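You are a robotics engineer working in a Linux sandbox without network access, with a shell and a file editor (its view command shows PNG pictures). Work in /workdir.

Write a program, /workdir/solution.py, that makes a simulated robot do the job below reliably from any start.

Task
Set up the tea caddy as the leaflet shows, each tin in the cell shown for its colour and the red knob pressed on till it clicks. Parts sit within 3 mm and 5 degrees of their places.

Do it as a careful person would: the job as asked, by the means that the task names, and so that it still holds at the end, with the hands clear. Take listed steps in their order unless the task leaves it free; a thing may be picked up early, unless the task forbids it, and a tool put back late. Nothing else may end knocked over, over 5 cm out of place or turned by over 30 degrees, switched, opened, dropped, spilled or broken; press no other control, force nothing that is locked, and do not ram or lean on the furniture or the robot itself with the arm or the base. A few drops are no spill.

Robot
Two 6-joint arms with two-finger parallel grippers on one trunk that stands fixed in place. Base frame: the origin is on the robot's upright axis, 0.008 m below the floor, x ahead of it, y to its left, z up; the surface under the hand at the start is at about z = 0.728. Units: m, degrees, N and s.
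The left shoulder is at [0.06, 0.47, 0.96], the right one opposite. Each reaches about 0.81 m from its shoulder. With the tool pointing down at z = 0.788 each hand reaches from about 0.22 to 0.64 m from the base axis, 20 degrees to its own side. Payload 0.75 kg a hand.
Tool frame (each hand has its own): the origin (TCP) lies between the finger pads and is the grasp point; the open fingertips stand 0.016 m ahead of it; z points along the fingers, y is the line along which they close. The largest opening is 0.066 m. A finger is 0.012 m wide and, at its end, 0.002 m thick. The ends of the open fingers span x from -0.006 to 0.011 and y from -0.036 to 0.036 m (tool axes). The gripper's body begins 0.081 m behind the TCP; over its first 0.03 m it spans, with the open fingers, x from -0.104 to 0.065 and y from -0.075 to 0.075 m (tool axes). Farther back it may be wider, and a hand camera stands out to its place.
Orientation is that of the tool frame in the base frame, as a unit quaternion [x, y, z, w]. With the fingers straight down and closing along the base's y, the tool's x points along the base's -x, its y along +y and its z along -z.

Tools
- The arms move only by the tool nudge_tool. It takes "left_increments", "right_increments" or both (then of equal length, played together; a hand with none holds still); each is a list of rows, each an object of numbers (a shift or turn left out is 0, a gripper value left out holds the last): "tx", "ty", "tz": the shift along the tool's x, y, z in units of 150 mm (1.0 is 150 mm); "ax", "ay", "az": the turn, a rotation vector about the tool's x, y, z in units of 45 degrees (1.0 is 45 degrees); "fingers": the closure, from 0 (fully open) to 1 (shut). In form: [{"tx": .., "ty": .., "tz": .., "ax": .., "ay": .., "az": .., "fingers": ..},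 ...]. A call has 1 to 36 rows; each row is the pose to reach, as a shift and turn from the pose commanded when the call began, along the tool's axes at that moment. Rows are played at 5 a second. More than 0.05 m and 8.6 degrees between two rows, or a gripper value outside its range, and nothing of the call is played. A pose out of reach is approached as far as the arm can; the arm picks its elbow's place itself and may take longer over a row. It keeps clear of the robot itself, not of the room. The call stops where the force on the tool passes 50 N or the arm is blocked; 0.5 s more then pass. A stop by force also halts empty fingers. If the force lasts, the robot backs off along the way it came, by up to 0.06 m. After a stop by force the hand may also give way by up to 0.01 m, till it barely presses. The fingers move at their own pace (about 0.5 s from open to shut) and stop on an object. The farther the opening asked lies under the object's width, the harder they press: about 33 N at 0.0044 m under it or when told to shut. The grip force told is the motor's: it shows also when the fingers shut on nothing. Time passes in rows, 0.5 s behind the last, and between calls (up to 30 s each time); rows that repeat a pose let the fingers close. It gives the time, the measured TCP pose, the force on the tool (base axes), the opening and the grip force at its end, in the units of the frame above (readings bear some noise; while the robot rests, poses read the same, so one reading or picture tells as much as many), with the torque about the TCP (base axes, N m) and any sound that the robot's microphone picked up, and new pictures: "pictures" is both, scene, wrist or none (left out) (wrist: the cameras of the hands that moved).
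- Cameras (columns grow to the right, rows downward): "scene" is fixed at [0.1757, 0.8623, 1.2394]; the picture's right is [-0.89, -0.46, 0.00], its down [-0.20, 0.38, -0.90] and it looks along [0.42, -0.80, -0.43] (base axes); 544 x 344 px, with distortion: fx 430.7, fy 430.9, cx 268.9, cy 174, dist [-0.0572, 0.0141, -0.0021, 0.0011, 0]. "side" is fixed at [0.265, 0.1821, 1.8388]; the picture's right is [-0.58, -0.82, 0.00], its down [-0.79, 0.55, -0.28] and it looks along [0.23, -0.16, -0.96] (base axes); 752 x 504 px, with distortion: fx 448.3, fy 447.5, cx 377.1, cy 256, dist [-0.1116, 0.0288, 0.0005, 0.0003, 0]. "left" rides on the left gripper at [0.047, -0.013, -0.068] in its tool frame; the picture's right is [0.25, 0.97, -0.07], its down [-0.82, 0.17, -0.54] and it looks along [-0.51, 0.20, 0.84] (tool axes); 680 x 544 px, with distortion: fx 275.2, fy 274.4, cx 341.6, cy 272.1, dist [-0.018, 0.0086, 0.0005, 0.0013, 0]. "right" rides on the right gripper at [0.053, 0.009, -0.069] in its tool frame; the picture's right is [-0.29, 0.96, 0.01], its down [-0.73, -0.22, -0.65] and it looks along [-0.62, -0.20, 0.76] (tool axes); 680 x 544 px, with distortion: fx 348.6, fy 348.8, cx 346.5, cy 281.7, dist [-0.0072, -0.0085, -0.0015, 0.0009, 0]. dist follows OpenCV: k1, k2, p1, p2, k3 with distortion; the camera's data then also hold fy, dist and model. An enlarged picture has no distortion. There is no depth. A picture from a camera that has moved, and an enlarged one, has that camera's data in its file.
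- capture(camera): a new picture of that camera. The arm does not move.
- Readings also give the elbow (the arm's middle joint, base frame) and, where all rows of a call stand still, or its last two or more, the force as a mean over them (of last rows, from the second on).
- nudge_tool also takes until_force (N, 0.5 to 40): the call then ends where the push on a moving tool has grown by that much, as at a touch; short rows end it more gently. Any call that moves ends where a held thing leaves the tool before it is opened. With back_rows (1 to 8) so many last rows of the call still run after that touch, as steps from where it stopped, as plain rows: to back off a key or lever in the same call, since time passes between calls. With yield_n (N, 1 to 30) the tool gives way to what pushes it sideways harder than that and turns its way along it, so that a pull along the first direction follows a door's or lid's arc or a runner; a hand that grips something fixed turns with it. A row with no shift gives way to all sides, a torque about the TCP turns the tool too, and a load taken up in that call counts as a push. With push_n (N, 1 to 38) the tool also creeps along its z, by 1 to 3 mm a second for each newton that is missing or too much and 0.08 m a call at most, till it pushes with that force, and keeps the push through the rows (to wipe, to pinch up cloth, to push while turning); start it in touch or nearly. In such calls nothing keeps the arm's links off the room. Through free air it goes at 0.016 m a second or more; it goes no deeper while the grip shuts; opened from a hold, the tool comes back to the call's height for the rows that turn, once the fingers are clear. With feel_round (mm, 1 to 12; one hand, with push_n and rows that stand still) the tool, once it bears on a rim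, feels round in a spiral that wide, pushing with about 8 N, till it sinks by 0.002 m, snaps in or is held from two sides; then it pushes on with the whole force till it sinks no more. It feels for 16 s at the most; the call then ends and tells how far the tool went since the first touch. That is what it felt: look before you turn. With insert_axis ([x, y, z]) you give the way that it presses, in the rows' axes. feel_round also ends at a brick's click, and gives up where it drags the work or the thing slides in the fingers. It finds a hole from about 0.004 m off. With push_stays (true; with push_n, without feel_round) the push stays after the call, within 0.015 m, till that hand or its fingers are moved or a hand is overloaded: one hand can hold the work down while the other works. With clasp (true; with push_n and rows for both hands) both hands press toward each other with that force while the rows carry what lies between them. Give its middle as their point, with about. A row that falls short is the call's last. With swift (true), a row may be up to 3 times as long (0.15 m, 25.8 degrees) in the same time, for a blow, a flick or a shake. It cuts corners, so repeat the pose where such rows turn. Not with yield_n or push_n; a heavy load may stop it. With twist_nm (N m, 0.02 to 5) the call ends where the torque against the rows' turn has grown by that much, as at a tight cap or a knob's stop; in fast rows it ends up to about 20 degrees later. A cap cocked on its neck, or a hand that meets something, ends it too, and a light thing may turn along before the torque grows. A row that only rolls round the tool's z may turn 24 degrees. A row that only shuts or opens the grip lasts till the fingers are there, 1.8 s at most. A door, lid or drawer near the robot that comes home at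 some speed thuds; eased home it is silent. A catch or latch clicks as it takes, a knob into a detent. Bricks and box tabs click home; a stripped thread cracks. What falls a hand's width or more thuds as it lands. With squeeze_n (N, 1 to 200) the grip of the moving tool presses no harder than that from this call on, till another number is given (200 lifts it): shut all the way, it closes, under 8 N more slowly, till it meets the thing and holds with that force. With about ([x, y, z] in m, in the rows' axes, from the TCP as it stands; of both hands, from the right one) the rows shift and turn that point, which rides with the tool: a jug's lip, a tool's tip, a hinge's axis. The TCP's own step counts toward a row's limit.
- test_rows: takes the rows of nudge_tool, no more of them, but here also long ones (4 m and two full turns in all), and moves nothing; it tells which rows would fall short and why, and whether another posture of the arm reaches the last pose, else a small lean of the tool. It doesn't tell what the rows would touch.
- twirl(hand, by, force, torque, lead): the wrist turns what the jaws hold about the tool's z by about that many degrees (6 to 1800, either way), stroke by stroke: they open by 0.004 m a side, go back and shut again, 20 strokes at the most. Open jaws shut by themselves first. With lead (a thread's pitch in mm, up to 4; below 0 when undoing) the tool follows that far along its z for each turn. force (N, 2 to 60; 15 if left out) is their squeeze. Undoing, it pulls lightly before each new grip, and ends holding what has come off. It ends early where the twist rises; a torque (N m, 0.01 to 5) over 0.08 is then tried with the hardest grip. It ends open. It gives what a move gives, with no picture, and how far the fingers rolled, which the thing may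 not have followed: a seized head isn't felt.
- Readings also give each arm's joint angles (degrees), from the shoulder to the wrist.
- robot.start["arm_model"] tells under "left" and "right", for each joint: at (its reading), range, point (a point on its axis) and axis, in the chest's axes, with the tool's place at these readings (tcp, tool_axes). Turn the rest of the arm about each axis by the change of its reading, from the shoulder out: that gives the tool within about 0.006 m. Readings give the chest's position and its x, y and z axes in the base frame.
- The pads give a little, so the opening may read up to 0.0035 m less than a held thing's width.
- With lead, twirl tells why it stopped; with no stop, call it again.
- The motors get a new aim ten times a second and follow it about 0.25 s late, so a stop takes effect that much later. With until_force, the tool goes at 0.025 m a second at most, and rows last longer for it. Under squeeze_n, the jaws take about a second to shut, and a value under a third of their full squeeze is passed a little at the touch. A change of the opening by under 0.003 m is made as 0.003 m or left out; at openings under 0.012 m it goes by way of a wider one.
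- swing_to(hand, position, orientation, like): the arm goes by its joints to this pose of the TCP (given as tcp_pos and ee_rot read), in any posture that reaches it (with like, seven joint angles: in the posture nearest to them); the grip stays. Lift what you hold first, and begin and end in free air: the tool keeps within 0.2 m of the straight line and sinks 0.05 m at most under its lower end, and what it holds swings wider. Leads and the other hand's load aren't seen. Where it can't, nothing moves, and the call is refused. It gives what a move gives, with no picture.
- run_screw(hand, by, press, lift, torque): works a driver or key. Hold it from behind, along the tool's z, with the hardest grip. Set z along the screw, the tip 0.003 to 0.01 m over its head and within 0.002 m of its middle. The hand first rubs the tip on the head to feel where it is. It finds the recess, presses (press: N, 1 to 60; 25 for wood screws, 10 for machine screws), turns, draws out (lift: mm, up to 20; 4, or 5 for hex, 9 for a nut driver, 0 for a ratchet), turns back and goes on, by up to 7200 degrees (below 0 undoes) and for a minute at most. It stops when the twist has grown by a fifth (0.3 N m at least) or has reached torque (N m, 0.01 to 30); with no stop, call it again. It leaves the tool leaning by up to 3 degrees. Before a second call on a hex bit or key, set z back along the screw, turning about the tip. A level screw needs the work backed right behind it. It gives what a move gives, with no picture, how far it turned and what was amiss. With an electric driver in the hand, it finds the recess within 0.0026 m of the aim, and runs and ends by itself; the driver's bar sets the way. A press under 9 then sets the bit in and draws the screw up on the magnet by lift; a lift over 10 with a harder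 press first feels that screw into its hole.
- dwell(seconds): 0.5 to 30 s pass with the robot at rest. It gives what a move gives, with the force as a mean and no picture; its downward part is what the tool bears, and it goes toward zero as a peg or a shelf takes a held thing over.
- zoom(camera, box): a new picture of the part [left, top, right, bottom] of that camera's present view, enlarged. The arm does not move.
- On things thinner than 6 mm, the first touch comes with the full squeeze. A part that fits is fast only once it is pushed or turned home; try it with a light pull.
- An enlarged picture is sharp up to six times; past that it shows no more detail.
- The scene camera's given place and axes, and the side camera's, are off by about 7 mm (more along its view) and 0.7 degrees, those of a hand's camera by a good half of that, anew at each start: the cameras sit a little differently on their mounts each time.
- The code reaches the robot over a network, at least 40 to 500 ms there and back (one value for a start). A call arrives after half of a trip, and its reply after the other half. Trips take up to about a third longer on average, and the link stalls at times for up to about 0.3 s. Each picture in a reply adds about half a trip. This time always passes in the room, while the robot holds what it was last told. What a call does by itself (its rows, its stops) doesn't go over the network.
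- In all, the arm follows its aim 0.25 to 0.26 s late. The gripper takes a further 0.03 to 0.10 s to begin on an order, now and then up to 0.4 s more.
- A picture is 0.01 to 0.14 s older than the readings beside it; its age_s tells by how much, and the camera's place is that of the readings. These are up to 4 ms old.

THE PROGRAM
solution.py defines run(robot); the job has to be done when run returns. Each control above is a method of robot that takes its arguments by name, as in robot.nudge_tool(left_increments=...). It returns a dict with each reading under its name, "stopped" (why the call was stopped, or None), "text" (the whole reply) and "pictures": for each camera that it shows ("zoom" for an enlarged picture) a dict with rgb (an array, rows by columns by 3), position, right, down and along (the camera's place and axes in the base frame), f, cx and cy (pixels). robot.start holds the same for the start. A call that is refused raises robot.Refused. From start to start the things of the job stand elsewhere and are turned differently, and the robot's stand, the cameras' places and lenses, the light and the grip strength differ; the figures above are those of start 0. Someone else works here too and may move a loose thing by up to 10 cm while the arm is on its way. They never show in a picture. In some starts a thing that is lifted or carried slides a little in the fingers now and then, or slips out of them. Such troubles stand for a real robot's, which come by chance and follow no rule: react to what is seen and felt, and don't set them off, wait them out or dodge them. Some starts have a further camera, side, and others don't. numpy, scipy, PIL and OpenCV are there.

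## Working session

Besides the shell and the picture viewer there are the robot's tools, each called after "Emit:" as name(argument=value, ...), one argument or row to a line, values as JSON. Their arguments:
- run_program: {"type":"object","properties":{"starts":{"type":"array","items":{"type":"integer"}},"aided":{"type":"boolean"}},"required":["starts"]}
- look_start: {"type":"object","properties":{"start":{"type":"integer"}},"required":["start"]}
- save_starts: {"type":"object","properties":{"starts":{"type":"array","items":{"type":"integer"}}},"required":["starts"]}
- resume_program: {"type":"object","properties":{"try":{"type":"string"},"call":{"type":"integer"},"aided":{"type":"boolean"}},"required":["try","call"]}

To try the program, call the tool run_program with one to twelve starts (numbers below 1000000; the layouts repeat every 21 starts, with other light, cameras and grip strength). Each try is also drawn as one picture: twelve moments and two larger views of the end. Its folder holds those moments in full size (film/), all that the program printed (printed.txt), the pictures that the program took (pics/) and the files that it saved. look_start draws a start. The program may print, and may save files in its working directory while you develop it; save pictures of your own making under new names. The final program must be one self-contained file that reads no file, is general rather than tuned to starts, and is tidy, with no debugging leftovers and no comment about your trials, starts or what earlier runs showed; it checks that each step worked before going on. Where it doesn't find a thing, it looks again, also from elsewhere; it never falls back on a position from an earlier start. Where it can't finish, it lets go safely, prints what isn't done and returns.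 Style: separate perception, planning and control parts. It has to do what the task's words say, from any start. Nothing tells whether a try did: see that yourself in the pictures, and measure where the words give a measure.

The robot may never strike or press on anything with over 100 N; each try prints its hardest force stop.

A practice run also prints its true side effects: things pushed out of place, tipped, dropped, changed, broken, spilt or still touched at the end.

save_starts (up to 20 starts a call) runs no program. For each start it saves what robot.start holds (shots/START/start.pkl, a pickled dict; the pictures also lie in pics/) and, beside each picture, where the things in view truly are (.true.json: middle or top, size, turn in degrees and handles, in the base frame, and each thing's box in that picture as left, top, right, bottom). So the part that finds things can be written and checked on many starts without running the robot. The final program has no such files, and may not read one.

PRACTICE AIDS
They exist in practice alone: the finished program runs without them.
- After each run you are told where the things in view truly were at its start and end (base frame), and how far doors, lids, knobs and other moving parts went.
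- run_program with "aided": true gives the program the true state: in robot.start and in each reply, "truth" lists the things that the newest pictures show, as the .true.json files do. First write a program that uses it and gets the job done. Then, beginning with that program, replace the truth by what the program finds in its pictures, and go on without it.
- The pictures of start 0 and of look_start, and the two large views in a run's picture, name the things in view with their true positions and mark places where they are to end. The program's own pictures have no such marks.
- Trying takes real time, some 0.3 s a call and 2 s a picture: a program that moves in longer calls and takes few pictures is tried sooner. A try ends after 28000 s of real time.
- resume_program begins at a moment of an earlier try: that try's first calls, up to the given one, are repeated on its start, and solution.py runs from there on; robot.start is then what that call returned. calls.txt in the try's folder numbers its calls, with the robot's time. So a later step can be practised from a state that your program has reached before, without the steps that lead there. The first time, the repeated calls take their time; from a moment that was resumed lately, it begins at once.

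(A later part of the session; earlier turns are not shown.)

```bash
cd /workdir && cat src/e_vision.py src/f_calibration.py src/g_tracking.py
```

```text
# =============================================================================
# Perception: pictures, and fitting the shapes' edges to them
# =============================================================================

def camera_pose(picture):
    u, _, v = np.linalg.svd(np.array([picture["right"], picture["down"], picture["along"]]).T)
    return pose(u @ v, picture["position"])


def chroma(rgb):
    log = np.log(np.asarray(rgb, np.float32) + 6)
    return log[..., :2] - log[..., 1:]


class View:
    """A picture, its lens and the frame of the camera that took it."""

    def __init__(self, picture, camera, masks=()):
        self.rgb, self.camera, self.masks = np.ascontiguousarray(picture["rgb"]), camera, list(masks)
        self.focal = np.array([picture["f"], picture.get("fy", picture["f"])])
        self.middle = np.array([picture["cx"], picture["cy"]]) - 0.5
        self.dist = np.array(picture.get("dist", np.zeros(5)), float)
        self.size = np.array(self.rgb.shape[1::-1])

    def project(self, points):
        """Pixels of base-frame points; far outside the picture for points that the lens can't see."""
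        q = apply(inverse(self.camera.T), points)
        x, y = np.moveaxis(q[..., :2] / np.maximum(q[..., 2:], 1e-4), -1, 0)
        k1, k2, p1, p2, k3 = self.dist
        r = x * x + y * y
        bent = r < 4
        gain = 1 + bent * r * (k1 + r * (k2 + r * k3))
        return np.stack([x * gain + bent * (2 * p1 * x * y + p2 * (r + 2 * x * x)),
                         y * gain + bent * (p1 * (r + 2 * y * y) + 2 * p2 * x * y)], -1) * self.focal + self.middle

    def rays(self, pixels):
        flat = ((np.asarray(pixels, float) - self.middle) / self.focal).reshape(-1, 1, 2)
        flat = cv2.undistortPoints(flat, np.eye(3), self.dist)[:, 0]
        return unit(np.c_[flat, np.ones(len(flat))]) @ self.camera.T[:3, :3].T

    def holds(self, pixels, margin=3):
        return np.all((pixels > margin) & (pixels < self.size - 1 - margin), axis=-1)

    def colours(self, pixels):
        """The picture's colours at an array of pixels with two leading axes."""
        return cv2.remap(self.rgb, pixels.astype(np.float32), None, cv2.INTER_LINEAR, borderMode=cv2.BORDER_REPLICATE)


def first_hits(eye, points, bodies):
    """For rays from eye through points: share of the way to the first body met, and that body's index."""
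    nearest, index = np.full(len(points), np.inf), np.full(len(points), -1)
    directions = unit(points - eye)
    for k, body in enumerate(bodies):
        to_centre = body.outside(body.shape.centre) - eye
        near = np.flatnonzero(to_centre @ to_centre - np.maximum(directions @ to_centre, 0) ** 2
                              < (body.shape.radius * body.scale) ** 2)
        if len(near):
            local_eye = body.inside(eye)
            t = body.shape.hit(local_eye, body.inside(points[near]) - local_eye)
            closer = t < nearest[near]
            nearest[near[closer]], index[near[closer]] = t[closer], k
    return nearest, index


class Edges:
    """The edge samples of one body that one view should show, and the colour step expected at each."""

    def __init__(self, view, body, scene):
        self.view, self.body = view, body
        eye, R = view.camera.p, body.T[:3, :3]
        samples = body.shape.edge_samples(body.inside(eye))
        pixels = view.project(body.outside(samples[:, 0]))
        across = np.linalg.norm(np.cross(samples[:, 1] @ R.T, unit(body.outside(samples[:, 0]) - eye)), axis=1)
        keep = view.holds(pixels, 4) & (across > 0.3)
        travelled = np.cumsum(np.minimum(np.linalg.norm(np.diff(pixels[keep], axis=0, prepend=0), axis=1), 7)) // 7
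        samples = samples[keep][np.diff(travelled, prepend=-1) > 0]
        scene = list(scene) + view.masks
        points, out = body.outside(samples[:, 0]), samples[:, 2] @ R.T
        seen = first_hits(eye, points + 0.2 * MM * out, scene)[0] > 1
        samples, points, out = samples[seen], points[seen], out[seen]
        aside = unit(np.cross(samples[:, 1] @ R.T, points - eye))
        aside *= np.where((aside * out).sum(1) < 0, -1, 1)[:, None]
        pixel = np.linalg.norm(points - eye, axis=1, keepdims=True) / view.focal[0]
        behind = first_hits(eye, points + 2.5 * pixel * aside, scene)[1]
        palette = np.array([CHROMA[b.colour] for b in scene] + [CHROMA["table"]])
        self.step = np.array(CHROMA[body.colour]) - palette[behind]
        dark = np.array([b.colour in DARK_COLOURS for b in scene] + [False], int)
        self.darker = (body.colour in DARK_COLOURS) - dark[behind]
        self.outline = (np.linalg.norm(self.step, axis=1) > 0.1) | (self.darker != 0)
        self.local, self.along, self.aside = samples[:, 0], samples[:, 1], aside @ R

    def __len__(self):
        return len(self.local)

    def place(self):
        """Project the samples; `pull` is how a point's movement shifts its edge in the picture."""
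        view, R = self.view, self.body.T[:3, :3]
        self.points = self.body.outside(self.local)
        self.pixels = view.project(self.points)
        slopes = np.stack([view.project(self.points + 1e-5 * d) - self.pixels for d in np.eye(3)], -1) / 1e-5
        self.tangent = unit(np.einsum("nij,nj->ni", slopes, self.along @ R.T))
        self.normal = self.tangent[:, ::-1] * (1, -1)
        self.pull = np.einsum("ni,nij->nj", self.normal, slopes)
        flip = np.where((self.pull * (self.aside @ R.T)).sum(1) < 0, -1, 1)[:, None]
        self.normal, self.pull = self.normal * flip, self.pull * flip

    def candidates(self, reach, count=5):
        """Offsets (px along the normal) and weights of the likeliest picture edges near each sample."""
        offsets = np.arange(-reach - 3, reach + 4)
        line = self.pixels[:, None] + offsets[:, None] * self.normal[:, None]
        profile = np.mean([self.view.colours(line + a * self.tangent[:, None]) for a in (-3, -1.5, 0, 1.5, 3)],
                          axis=0, dtype=np.float32)
        change = profile[:, 4:-2] - profile[:, 2:-4]
        light = change.mean(2)
        slope = np.sqrt(light ** 2 + 2 * ((change - light[..., None]) ** 2).sum(2))
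        inner, outer = (profile[:, :-6] + profile[:, 1:-5]) / 2, (profile[:, 6:] + profile[:, 5:-1]) / 2
        contrast = slope / ((inner + outer).mean(2) / 2 + 25)
        expected = self.step[:, None]
        size = np.linalg.norm(expected, axis=2)
        found = chroma(inner) - chroma(outer)
        share = np.clip((found * expected).sum(2) / (size ** 2 + 1e-6), 0.7, 1.2)
        misfit = np.linalg.norm(found - share[..., None] * expected, axis=2) / (0.16 + 0.12 * size)
        weight = contrast ** 2 / (contrast ** 2 + 0.1 ** 2) * np.exp(-misfit ** 2 / 2)
        rise = self.darker[:, None] * np.log((outer.max(2) + 6) / (inner.max(2) + 6))
        weight *= np.where(self.darker[:, None] == 0, 1, np.clip(rise / 0.4, 0, 1))
        before, after = np.roll(slope, 1, 1), np.roll(slope, -1, 1)
        weight *= (slope >= before) & (slope > after) & self.view.holds(line[:, 3:-3])
        weight[:, [0, -1]] = 0
        where = offsets[3:-3] + np.clip((before - after) / (2 * np.minimum(before + after - 2 * slope, -1e-6)), -1, 1)
        best = np.argsort(-weight, axis=1)[:, :count]
        return np.take_along_axis(where, best, 1), np.take_along_axis(weight, best, 1)


class Fit:
    """Moves the loose frames until the bodies' edges lie on the edges in the views.

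    sights are pairs of a view and a body. loose maps a frame to how far it may be off: six spreads (shift, turn, in its own axes)
    or a matrix whose columns are independent twists.
    """

    def __init__(self, sights, scene, loose, rounds=(1.0, 0.35, 0.08)):
        self.frames = list(loose)
        self.spreads = [np.diag(s) if np.ndim(s) == 1 else s for s in loose.values()]
        self.starts = [f.local.copy() for f in self.frames]
        self.cuts = np.cumsum([0] + [s.shape[1] for s in self.spreads])
        self.state = np.zeros(self.cuts[-1])
        self.covariance = np.eye(len(self.state))
        self.edges = []
        for width in rounds:
            self.edges = [e for e in (Edges(v, b, scene) for v, b in sights) if len(e)]
            if self.edges:
                self._settle(width)

    def _jacobian(self, edges):
        columns = []
        for frame, spread in zip(self.frames, self.spreads):
            sign = int(edges.body.rides_on(frame)) - int(edges.view.camera.rides_on(frame))
            T = frame.T
            moment = np.cross(edges.points - T[:3, 3], edges.pull)
            columns.append(sign * np.c_[edges.pull @ T[:3, :3], moment @ T[:3, :3]] @ spread)
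        return np.hstack(columns)

    def _settle(self, width):
        """Softly assign picture edges to samples, ever more narrowly, and solve for the state."""
        parts = []
        for edges in self.edges:
            edges.place()
            J = self._jacobian(edges)
            blur = np.clip(width * np.linalg.norm(J, axis=1), 1.2, 30)
            parts.append((J, blur, *edges.candidates(int(2.2 * np.percentile(blur, 80)) + 2), edges.outline))
        J, blur, offsets, weights, outline = (np.concatenate(p) for p in zip(*parts))
        start = self.state.copy()
        for narrowing in np.geomspace(1, 0.2, 10):
            sigma = np.maximum(blur * narrowing, 0.8)
            gaps = offsets - (J @ (self.state - start))[:, None]
            belief = weights * np.exp(-0.5 * (gaps / sigma[:, None]) ** 2)
            total = belief.sum(1)
            aim = (belief * offsets).sum(1) / (total + 1e-9)
            trust = total / (total + 0.15) * np.where(outline, 1, 0.6 / sigma) / (2.5 + 0.5 * sigma ** 2)
            information = J.T @ (J * trust[:, None]) + np.eye(len(start))
            self.state = np.linalg.solve(information, J.T @ (trust * (aim + J @ start)))
        self.covariance = np.linalg.inv(information)
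        gaps = offsets - (J @ (self.state - start))[:, None]
        matched = ((np.abs(gaps) < 1.6) & (weights > 0.08)).any(1)
        ends = np.cumsum([len(e) for e in self.edges])[:-1]
        for edges, part, gap in zip(self.edges, np.split(matched, ends), np.split(aim - J @ (self.state - start), ends)):
            edges.matched, edges.gap = part, gap
        self._write(self.state)

    def _write(self, state):
        for k, frame in enumerate(self.frames):
            frame.local = self.starts[k] @ twist(self.spreads[k] @ state[self.cuts[k]:self.cuts[k + 1]])

    def undo(self):
        self._write(0 * self.state)

    def redo(self):
        self._write(self.state)

    def support(self, body=None, view=None):
        """How many outline samples found their edge, and their share of those in view."""
        hits = [e.matched[e.outline] for e in self.edges if body in (None, e.body) and view in (None, e.view)]
        hits = np.concatenate(hits + [np.zeros(0, bool)])
        return int(hits.sum()), hits.sum() / max(len(hits), 1)


def spreads(shifts, turns):
    """Spreads for a fit, from mm and degrees."""
    return np.r_[np.ones(3) * shifts * MM, np.ones(3) * turns * DEG]


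class Shot:
    """A hand camera's picture, with both arms as they stood."""

    def __init__(self, picture, arm, other):
        self.picture = picture
        self.limb, self.other = (Limb(a.chain, a.q, a.width) for a in (arm, other))
        self.view = View(picture, self.limb.camera, self.limb.fingers + self.other.bodies)

    def refresh(self):
        self.limb.place()
        self.other.place()


def calibrate_mount(chain, shots):
    """Find the camera's place on the hand from the outlines of the fingers."""
    camera, sights = Frame(chain.mount), []
    for shot in shots:
        fingers = [Body(f.name, f.shape, f.colour, f.local) for f in shot.limb.fingers]
        view = View(shot.picture, camera, fingers)
        sights += [(view, finger) for finger in fingers]
    fit = Fit(sights, [], {camera: spreads((3, 3, 6), 0.25)}, rounds=(1.3, 0.8, 0.4, 0.2, 0.1))
    if fit.support()[1] < 0.5:
        raise Trouble(f"the {chain.name} camera doesn't show its fingers clearly")
    chain.mount = camera.local
    return fit


class Calibration:
    """Joint errors, the parts' scale and the caddy's pose, from the cameras' poses relative to the caddy."""

    ARM_SPREADS = np.array([0.7, 0.5, 0.6, 2.5, 2.5, 3.5, 0, 0.6, 1.2, 4, 4, 0, 0.25, 0.25, 0.25]) * DEG

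    def __init__(self, chains, caddy):
        self.chains, self.mounts = chains, [chain.mount for chain in chains]
        self.caddy, self.guess = caddy, caddy.T.copy()
        self.sightings, self.state = [], np.zeros(35)

    def add(self, shot, spread):
        """Locate a shot's camera by the caddy's edges; tell whether that succeeded."""
        camera, limb, caddy = shot.view.camera, shot.limb, self.caddy
        fit = Fit([(shot.view, caddy)], [caddy], {camera: spread}, rounds=(1, 0.6, 0.3, 0.12, 0.03))
        seen = inverse(caddy.T) @ camera.T
        seen[:3, 3] /= caddy.scale
        fit.undo()
        count, share = fit.support()
        if count < 50 or share < 0.6:
            return False
        covariance = fit.covariance * np.outer(spread, spread) + np.diag(spreads(0.3, 0.06) ** 2)
        whiten = np.linalg.cholesky(np.linalg.inv(covariance)).T
        self.sightings.append((limb.chain, limb.q, limb.chain.levers(limb.q), seen, whiten))
        return True

    def _adopt(self, x):
        for chain, mount, values in zip(self.chains, self.mounts, x[:30].reshape(2, 15) * self.ARM_SPREADS):
            chain.offsets, chain.sag = values[:6], values[6:12]
            chain.mount = shift(PINCH) @ pose(turn(values[12:])) @ shift(-PINCH) @ mount
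        self.caddy.scale = 1 + 0.06 * x[30]
        self.caddy.put(self.guess @ twist(np.r_[0.05 * x[31:34], 0, 0, 0.2 * x[34]]))

    def _misfits(self, x):
        self._adopt(x)
        gaps = [whiten @ difference(self.caddy.T @ pose(seen[:3, :3], self.caddy.scale * seen[:3, 3]),
                                    chain.forward(q + chain.offsets + chain.sag * levers) @ chain.mount)
                for chain, q, levers, seen, whiten in self.sightings]
        return np.concatenate([x] + [gap / (1 + gap @ gap / 30) ** 0.25 for gap in gaps])

    def solve(self):
        self.state = least_squares(self._misfits, self.state, ftol=1e-3, max_nfev=20).x
        self._adopt(self.state)


def spread_about(body, T, spread):
    """The body's twists for spreads that are given about another pose."""
    A = inverse(body.T) @ T
    R = A[:3, :3]
    return np.block([[R, np.cross(A[:3, 3], R.T).T], [0 * R, R]]) * spread


class Eyes:
    """Takes pictures with the hand cameras and keeps the world's poses up to date."""

    def __init__(self, robot, world, arms):
        self.robot, self.world, self.arms = robot, world, arms

    def _other(self, arm):
        return self.arms[arm is self.arms[0]]

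    def shot(self, arm):
        return Shot(self.robot.capture(camera=arm.name)["pictures"][arm.name], arm, self._other(arm))

    def views(self, arm, focus=None):
        """The arm's present view, and an enlargement around the focus points if that shows more."""
        masks = arm.fingers + self._other(arm).bodies
        views = [View(self.robot.capture(camera=arm.name)["pictures"][arm.name], arm.camera, masks)]
        if focus is not None:
            pixels, size = views[0].project(focus), views[0].size
            half = size / 2 * max(np.max((np.ptp(pixels, axis=0) + 50) / size), 0.25)
            if half[0] < 0.33 * size[0] and views[0].holds(pixels).any():
                middle = np.clip((pixels.min(0) + pixels.max(0)) / 2, half, size - half)
                box = [int(v) for v in np.r_[middle - half, middle + half]]
                views.append(View(self.robot.zoom(camera=arm.name, box=box)["pictures"]["zoom"], arm.camera, masks))
        return views

    def fit(self, views, loose, rounds=(1.0, 0.5, 0.2, 0.06)):
        """Fit the loose bodies, and trim the poses of the hands that look."""
        bodies = list(loose)
        looking = [arm for arm in self.arms if any(view.camera is arm.camera for view in views)]
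        hands = {arm.tool: spreads(1.0, 0.3) for arm in looking}
        return Fit(list(itertools.product(views, bodies)), self.world.things, {**loose, **hands}, rounds)

    def track(self, views, loose, least=0.55):
        """Update the loose bodies from the views; return those that aren't where they were thought to be."""
        for wider in (1, 3):
            fit = self.fit(views, {body: wider * spread for body, spread in loose.items()})
            lost = [body for body in loose if fit.support(body)[0] < 8 or fit.support(body)[1] < least]
            if not lost:
                break
            fit.undo()
        for arm in self.arms:
            arm.adopt_trim()
        return lost
```

```bash
cd /workdir && cat src/h_planning.py src/h_planning2.py src/h_planning3.py
```

```text
# =============================================================================
# Planning: grips, viewpoints and routes that keep clear of everything
# =============================================================================

class World:
    """What is known of the things on the table."""

    def __init__(self):
        self.trunk = Body("trunk", TRUNK, "grey", pose())
        self.things, self.table, self.scale = [], TABLE_GUESS, 1.0
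        self.floor = TABLE_GUESS + 0.19   # hands stay above this until the things are known

    def add(self, name, shape, colour, T):
        self.things.append(Body(name, shape, colour, T, self.scale))
        return self.things[-1]

    def named(self, name):
        return next(body for body in self.things if body.name == name)


class Obstacles:
    def __init__(self, bodies, floor):
        self.bodies, self.floor = bodies, floor
        self.skins = [body.outside(body.shape.skin) for body in bodies]
        self.lo, self.hi = (np.reshape([f(skin, axis=0) for skin in self.skins], (-1, 3)) for f in (np.min, np.max))

    def gap(self, bodies, most):
        """The least distance between the bodies and the obstacles, counted up to `most`."""
        for body in bodies:
            skin = body.outside(body.shape.skin)
            lo, hi = skin.min(0) - most, skin.max(0) + most
            most = min(most, skin[:, 2].min() - self.floor)
            for k in np.flatnonzero(np.all((self.lo < hi) & (self.hi > lo), axis=1)):
                mine = skin[np.all((skin > self.lo[k] - most) & (skin < self.hi[k] + most), axis=1)]
                theirs = self.skins[k][np.all((self.skins[k] > lo) & (self.skins[k] < hi), axis=1)]
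                most = min(self.bodies[k].distance(mine).min(initial=most), body.distance(theirs).min(initial=most))
                if most < -2 * MM:
                    return float(most)
        return float(most)


def pinch(point, azimuth, lean):
    """The tool's pose when it pinches a point from above, leaning along the azimuth."""
    R = turn(Z * azimuth * DEG) @ turn(Y * (180 - lean) * DEG)
    return pose(R, point - R @ PINCH)


def spun(T, count=24):
    return [T @ pose(turn(Z * 2 * np.pi * k / count)) for k in range(count)]


class Station:
    """Where a part is taken or left: its equally good poses, the hand's way out, and the fingers' opening."""

    def __init__(self, poses, way_out, width, ignore=(), crowd=()):
        self.poses, self.way_out, self.width, self.ignore, self.crowd = poses, way_out, width, ignore, crowd


class Planner:
    def __init__(self, world, arms):
        self.world, self.arms = world, arms

    def obstacles(self, arm=None, ignore=(), crowd=()):
        """All things but those in this arm's hand; with an arm, also the other arm."""
        bodies = [b for b in self.world.things if b not in ignore and not (arm and b.rides_on(arm.tool))]
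        others = [b for other in self.arms if arm and other is not arm for b in other.bodies]
        return Obstacles([*bodies, *others, *crowd, self.world.trunk], self.world.floor)

    @staticmethod
    def ghost(arm, T, width=None):
        return Limb(arm.chain, arm.chain.readings_for(T), arm.width if width is None else width)

    def _best_stand(self, arm, grip, station, obstacles, bound):
        """The cheapest of a station's poses for this grip, if one costs less than the bound."""
        options = []
        for T in station.poses:
            strain = arm.chain.strain(T @ grip)
            if strain <= 1:
                strain = max(strain, arm.chain.strain(shift(station.way_out) @ T @ grip))
            if strain <= 1:
                options.append((0.5 * strain ** 2 + 0.03 * abs(arm.chain.solve(T @ grip)[5])
                                + 0.3 * (1 + (T @ grip)[2, 2]), T))
        best = None
        for cost, T in sorted(options, key=lambda option: option[0]):
            if cost >= bound:
                break
            gap = 10 * MM
            for share in (0, 0.4, 1):
                gap = obstacles.gap(self.ghost(arm, shift(share * station.way_out) @ T @ grip, station.width).outer, gap)
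                total = cost + ((10 * MM - gap) / (6 * MM)) ** 3 if gap > -2 * MM else np.inf
                if total >= bound:
                    break
            else:
                bound, best = total, T
        return bound, best

    def choose(self, arm, part, grips, stations, bound=20.0):
        """The best of the (cost, grip) pairs: its whole cost, the grip and the part's pose at each station."""
        obstacles = [self.obstacles(None, (part, *station.ignore), station.crowd) for station in stations]
        best = None
        for cost, grip in sorted(grips, key=lambda option: option[0]):
            poses = []
            while cost < bound and len(poses) < len(stations):
                more, T = self._best_stand(arm, grip, stations[len(poses)], obstacles[len(poses)], bound - cost)
                cost = np.inf if T is None else cost + more
                poses.append(T)
            if cost < bound:
                bound, best = cost, (cost, grip, poses)
        return best

    def _waypoints(self, chain, corners):
        """Joint readings, a row apart, along straight lines in joint space."""
        path = [corners[0]]
        for a, b in zip(corners, corners[1:]):
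            poses = [chain.forward(q) for q in np.linspace(a, b, 7)]
            steps = np.array([difference(A, B) for A, B in zip(poses, poses[1:])])
            rows = max(6 * np.linalg.norm(steps[:, :3], axis=1).max() / 0.03,
                       6 * np.linalg.norm(steps[:, 3:], axis=1).max() / (6.5 * DEG), np.abs(b - a).max() / (8 * DEG))
            path += list(np.linspace(a, b, int(np.ceil(rows - 0.01)) + 1)[1:])
        return path

    def route(self, arm, goal, width=None):
        """A path to the goal: straight if that is free, else raised and drawn in toward the shoulder."""
        chain, obstacles = arm.chain, self.obstacles(arm)
        ghost = Limb(chain, arm.q, max(arm.width, width or 0))
        load = [Body(b.name, b.shape, b.colour, b.local, b.scale, ghost.tool)
                for b in self.world.things if b.parent is arm.tool]

        def gap(q):
            ghost.q = q
            ghost.place()
            return obstacles.gap(load + ghost.outer, 25 * MM)

        def lifted(q, rise, draw):
            T = shift(rise * Z) @ chain.forward(q)
            w = chain.wrist(T)
            out = min(max(norm(w[:2]) - draw, min(norm(w[:2]), 0.3)), np.sqrt(max(REACH ** 2 - w[2] ** 2, 0.04)))
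            return chain.solve(shift((out / norm(w[:2]) - 1) * w * (1, 1, 0)) @ T)

        start, end = arm.q, chain.readings_for(goal)
        ends = [(chain.forward(q)[:3, 3], gap(q) - 2 * MM) for q in (start, end)]
        if ends[1][1] < -3 * MM:
            return None
        top = max(p[2] for p, _ in ends)
        legs = [(start, ends[0][0], 0.4), (start, ends[0][0], 1), (end, ends[1][0], 1), (end, ends[1][0], 0.4)]
        ways = [[]] + [[lifted(q, share * max(top + rise - p[2], 0), draw * (share == 1)) for q, p, share in legs]
                       for draw in (0, 0.12) for rise in (-0.12, -0.06, 0, 0.04, 0.08, 0.13, 0.2)]
        best, most, least = None, -np.inf, min(5 * MM, *(g for _, g in ends))
        for corners in ways:
            path, spare = self._waypoints(chain, [start, *corners, end]), 0
            for q in path[1:-1]:
                found = gap(q)
                need = min(22 * MM, *(g + 0.15 * norm(ghost.tool.p - p) for p, g in ends))
                spare = min(spare, found - need)
                if spare <= most or found < least:
                    break
            else:
                best, most = path[1:] or path, spare
                if spare == 0:
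                    break
        return best

    @staticmethod
    def gaze(chain, eye, target, roll):
        """The tool's pose with its camera at eye and the target just beyond the fingertips in the picture."""
        sight, wanted = unit(PINCH + 11 * MM * X - chain.mount[:3, 3]), unit(np.subtract(target, eye))
        out = np.subtract(eye, chain.shoulder)
        R = turn(Z * (np.arctan2(out[1], out[0]) + roll * DEG)) @ turn(Y * np.pi)
        R = turn(unit(np.cross(R @ sight, wanted)) * np.arccos(np.clip(R @ sight @ wanted, -1, 1))) @ R
        return pose(R, eye - R @ chain.mount[:3, 3])

    def viewpoints(self, arm, points, distance, elevation, crowd=(), ignore=()):
        """Tool poses from which this arm sees the points, the best first. crowd: bodies that will be near."""
        chain, target = arm.chain, points.mean(0)
        things = [b for b in self.world.things if b not in ignore and not b.rides_on(arm.tool)] + list(crowd)
        obstacles, options = Obstacles(things + [self.world.trunk], self.world.floor), []
        for azimuth, rise, far in itertools.product(range(0, 360, 20), (-12, 0, 12, 24), (1, 1.25, 1.6)):
            eye = target + far * distance * turn(Z * azimuth * DEG) @ turn(-Y * (elevation + rise) * DEG) @ X
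            if norm(eye - chain.shoulder) > REACH + 0.12:
                continue
            cost = 4 * np.mean(first_hits(eye, points, things)[0] < 1) + abs(rise) / 24 + 2 * (far - 1)
            for roll in range(-120, 121, 40):
                T = self.gaze(chain, eye, target, roll)
                if chain.strain(T) < 0.7:
                    options.append((cost + 0.25 * np.abs(chain.solve(T) - arm.q).max(), T))
        for _, T in sorted(options, key=lambda option: option[0]):
            if obstacles.gap(self.ghost(arm, T, OPENING).outer, 40 * MM) > 35 * MM:
                yield T


# Camera places (left arm; mirrored for the right), points looked at, the hand's roll and opening.
SURVEY = [((0.36, 0.42, 1.20), (0.50, 0.38), 0, 66), ((0.48, 0.34, 1.20), (0.62, 0.28), 70, 66),
          ((0.46, 0.24, 1.12), (0.60, 0.02), -50, 48), ((0.39, 0.14, 1.10), (0.62, 0.00), 30, 66),
          ((0.32, 0.08, 1.08), (0.62, 0.00), 80, 30), ((0.27, 0.22, 1.21), (0.48, 0.04), -10, 66),
          ((0.30, 0.30, 1.08), (0.62, 0.02), 0, 48)]


def caddy_places(planner, caddy):
    """Poses where both hands can work from above, with their costs and the loose things in the way."""
    world, places = planner.world, []
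    small = [b for b in world.things if b.name == "knob" or b.name.endswith("tin")]
    rest = planner.obstacles(ignore=[caddy, *small])
    rest.floor = 0
    for x, y, yaw in itertools.product(np.arange(0.265, 0.34, 0.01), np.arange(-0.02, 0.07, 0.02), (-100, -90, -80)):
        ghost = Body("caddy", CADDY, "oak", pose(turn(Z * yaw * DEG), (x, y, world.table)), world.scale)
        gap = rest.gap([ghost], 50 * MM)
        near = [b for b in small if ghost.distance(b.outside(b.shape.skin)).min() < 20 * MM]
        if gap > 8 * MM:
            places.append((((50 * MM - gap) / (20 * MM)) ** 2 + len(near) + ((y - 0.01) / 0.04) ** 2
                           + ((x - 0.28) / 0.04) ** 2 + abs(yaw + 90) / 20, ghost.T, near))
    return sorted(places, key=lambda place: place[0])


def plan_carry(planner, caddy):
    """Where to, how high and by which grips the caddy is carried."""
    goal = caddy_places(planner, caddy)[0][1]
    obstacles = planner.obstacles(ignore=[caddy])
    for height in np.arange(40, 131, 10) * MM:
        way = [shift(height * Z) @ between(caddy.T, goal, share) for share in np.linspace(0, 1, 12)]
        if obstacles.gap([Body("caddy", CADDY, "oak", T, caddy.scale) for T in way[1:-1]], 20 * MM) > 14 * MM:
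            break
    grips = {}
    for arm in planner.arms:
        best = None
        for cost, grip in post_grips(caddy, -arm.chain.side):
            thickness = (POST if abs(grip[0, 1]) > 0.5 else 43.8) * MM * caddy.scale
            station = Station([caddy.T], 50 * MM * Z, min(thickness + 24 * MM, OPENING))
            stations = [station, Station([goal], station.way_out, station.width)]
            joints = np.array([arm.chain.solve(T @ grip) for T in way])
            if np.abs(np.diff(joints, axis=0)).max() < 25 * DEG:
                plan = planner.choose(arm, caddy, [(cost, grip)], stations + [Station([T], 0 * Z, thickness) for T in way[::2]],
                                      best or 20.0)
                if plan:
                    best, grips[arm] = plan[0], (grip, station, thickness)
        if best is None:
            raise Trouble(f"the {arm.name} hand can't carry the caddy")
    return goal, height, grips


def post_grips(caddy, end):
    x = end * (LENGTH + POST / 2) * MM * caddy.scale
    return [((lean / 35) ** 2 + 0.3 * (azimuth % 180 == 0), pinch(np.array([x, 0, 118 * MM * caddy.scale]), azimuth, lean))
            for azimuth in (0, 90, 180, 270) for lean in range(-70, 71, 7)]


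def grips_on(part):
    """The ways to hold a part, as pairs of a cost and the tool's pose in the part's frame."""
    top = part.shape.vertices[:, 2].max() * part.scale
    if part.shape in (TIN, KNOB):
        depth = (18 if part.shape is TIN else 11) * MM
        return [((lean / 35) ** 2, pinch((top - depth) * Z, 0, lean)) for lean in range(-84, 85, 7)]
    places = {SHORT: (-19, 19, -30, 30, -40, 40), LONG: (-19, 19, -30, 30), CARD: (0, -25, 25)}[part.shape]
    return [(abs(x) / 40 + (lean / 30) ** 2 + 0.2 * (x * np.cos(azimuth * DEG) < 0),
             pinch(np.array([x * MM, 0, top - 14 * MM]), azimuth, lean))
            for x in places for azimuth in (0, 180) for lean in range(-56, 57, 8)]


def thickness_of(part):
    return {TIN: 2 * TIN_RADIUS, KNOB: 2 * KNOB_RADIUS, ROD: 2 * ROD_RADIUS, RACK: 12}.get(part.shape, PLATE) * MM * part.scale


def twins(part, T):
    """The poses in which a part looks the same as at T."""
    return spun(T, 24 if isinstance(part.shape, Turned) else 1 if part.shape is CARD else 2)


def source_of(part):
    rise, room = {LONG: (85, 10), TIN: (45, 22), KNOB: (45, 24), ROD: (45, 20)}.get(part.shape, (40, 16))
    room = 8 if part.parent else room
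    return Station(twins(part, part.T), rise * MM * Z, min(thickness_of(part) + room * MM, OPENING))


class Move:
    """A planned pick and place."""

    def __init__(self, arm, part, stations, plan):
        self.arm, self.part, self.source, self.target = arm, part, stations[0], stations[-1]
        self.cost, self.grip, self.poses = plan


def plan_move(planner, arm, part, targets, bound=20.0):
    stations = [source_of(part), *targets]
    plan = planner.choose(arm, part, grips_on(part), stations, bound)
    return plan and Move(arm, part, stations, plan)


def free_spots(planner, part, arms, avoid=()):
    """Places on the table that these arms reach and that leave room round the part, the best first."""
    world = planner.world
    grid = np.array([(x, y, world.table + 15 * MM) for x in np.arange(0.3, 0.63, 0.02) for y in np.arange(-0.5, 0.2, 0.02)])
    others = [b for b in [*world.things, *avoid] if b is not part and b.parent is None]
    room = np.min([np.linalg.norm((grid[:, None] - b.outside(b.shape.skin))[..., :2], axis=2).min(1) for b in others], axis=0)
    reach = np.max([np.linalg.norm((grid - arm.chain.shoulder)[:, :2], axis=1) for arm in arms], axis=0)
    cost = (np.maximum(0.1 - room, 0) / 0.03) ** 2 + (np.maximum(np.abs(reach - 0.46) - 0.08, 0) / 0.05) ** 2
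    cost += np.linalg.norm(grid - part.p, axis=1) + 100 * (room < 0.045)
    while cost.min() < 100:
        spot = grid[np.argmin(cost)]
        yield shift((*spot[:2], world.table))
        cost += 100 * (np.linalg.norm(grid - spot, axis=1) < 0.05)


def plan_parking(planner, arm, part, arms, avoid=()):
    """A move that stands the part on a free spot."""
    for spot in itertools.islice(free_spots(planner, part, arms, avoid), 6):
        move = plan_move(planner, arm, part, [Station(spun(spot), 45 * MM * Z, min(thickness_of(part) + 20 * MM, OPENING))], 9)
        if move:
            return move


def plan_access(planner, arm, part, arms, avoid=()):
    """A move that parks the part, or else one of the loose things that keep the hand from it."""
    small = [b for b in planner.world.things if b.shape in (TIN, KNOB) and b.parent is None and b is not part]
    lane = [Body("lane", TIN, "grey", shift(part.p + far * unit((arm.chain.shoulder - part.p) * (1, 1, 0))))
            for far in (0, 0.06, 0.12, 0.18)]
    move = plan_parking(planner, arm, part, arms, avoid)
    for other in sorted(small, key=lambda b: norm(b.p - lane[1].p))[:3]:
        move = move or plan_parking(planner, arm, other, [arm], [*avoid, *lane])
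    if move is None:
        raise Trouble(f"the {arm.name} hand can't get at the {part.name}")
    return move


def plan_slide(planner, arm, rack, goal):
    """A grip on one of the rack's rails by which it can be slid to the goal."""
    grips = [((lean / 35) ** 2 + abs(y) / 100, pinch(np.array([x, y, 16]) * MM * rack.scale, azimuth, lean))
             for x in (-35, 35) for y in (-60, -20, 20, 60) for azimuth in (90, 270) for lean in range(-56, 57, 8)]
    stations = [Station([T], 45 * MM * Z, 30 * MM, [b for b in planner.world.things if b.parent is rack and T is goal])
                for T in (rack.T, goal)]
    plan = planner.choose(arm, rack, grips, stations)
    if plan is None:
        raise Trouble("no grip on the rack")
    return Move(arm, rack, stations, plan)


def nearer_rack(planner, arm, rack, plate, target):
    """The nearest pose of the rack from which the hand can take this plate."""
    stand = rack.T
    for far in np.arange(0.02, 0.15, 0.01):
        goal = shift(far * unit((arm.chain.shoulder - plate.p) * (1, 1, 0))) @ stand
        rack.put(goal)
        move = plan_move(planner, arm, plate, [target], 8)
        easy = move and arm.chain.strain(shift(move.source.way_out) @ move.poses[0] @ move.grip) < 0.8
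        rack.put(stand)
        if easy:
            return goal
    raise Trouble(f"no grip for the {plate.name}")


def rod_seat(caddy, out=0.0):
    """The rod's pose in the caddy when it is drawn out by so many nominal mm."""
    return pose(turn(-Y * np.pi / 2), np.array([LENGTH + POST + ROD_HEAD + out, 0, HOLE]) * MM * caddy.scale)


def plan_threading(planner, caddy, rod):
    """The right hand's move through the first post, and the left hand's from there through the second."""
    left, right = planner.arms

    def grips(z, sign):
        return [(((lean - 22) / 15) ** 2, pinch(z * MM * rod.scale * Z, 0, side * (90 + sign * lean)))
                for side in (-1, 1) for lean in range(8, 44, 7)]

    def out(distance):
        return distance * MM * caddy.scale * caddy.T[:3, 0]

    width = thickness_of(rod) + 20 * MM
    for hold in (122, 140, 105):
        halfway = hold - ROD_HEAD + 28
        stations = [source_of(rod), Station(spun(caddy.T @ rod_seat(caddy, halfway)), out(ROD_LENGTH + 10 - halfway), width)]
        plan = planner.choose(right, rod, grips(hold, 1), stations)
        if plan:
            first = Move(right, rod, stations, plan)
            crowd = planner.ghost(right, first.poses[-1] @ first.grip, width).bodies
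            stations = [Station(spun(caddy.T @ rod_seat(caddy)), out(halfway), width, crowd=crowd)]
            plan = planner.choose(left, rod, grips(ROD_LENGTH - 68, -1), stations)
            if plan:
                return first, Move(left, rod, stations, plan)
    raise Trouble("no grip for the rod")


def plan_touch(planner, arm, part, z, facing):
    """How the fingertips get onto the end face of a round part that lies at z and faces up or down its axis."""
    point = (z * part.scale + facing * 2.2) * MM * Z
    grips = [((lean / 20) ** 2, pinch(point, 0, 90 - 90 * facing + lean)) for lean in range(-40, 41, 10)]
    stations = [Station(spun(part.T), facing * 35 * MM * part.T[:3, 2], 8 * MM)]
    plan = planner.choose(arm, part, grips, stations)
    if plan is None:
        raise Trouble(f"the {arm.name} hand can't press on the {part.name}")
    return Move(arm, part, stations, plan)
```

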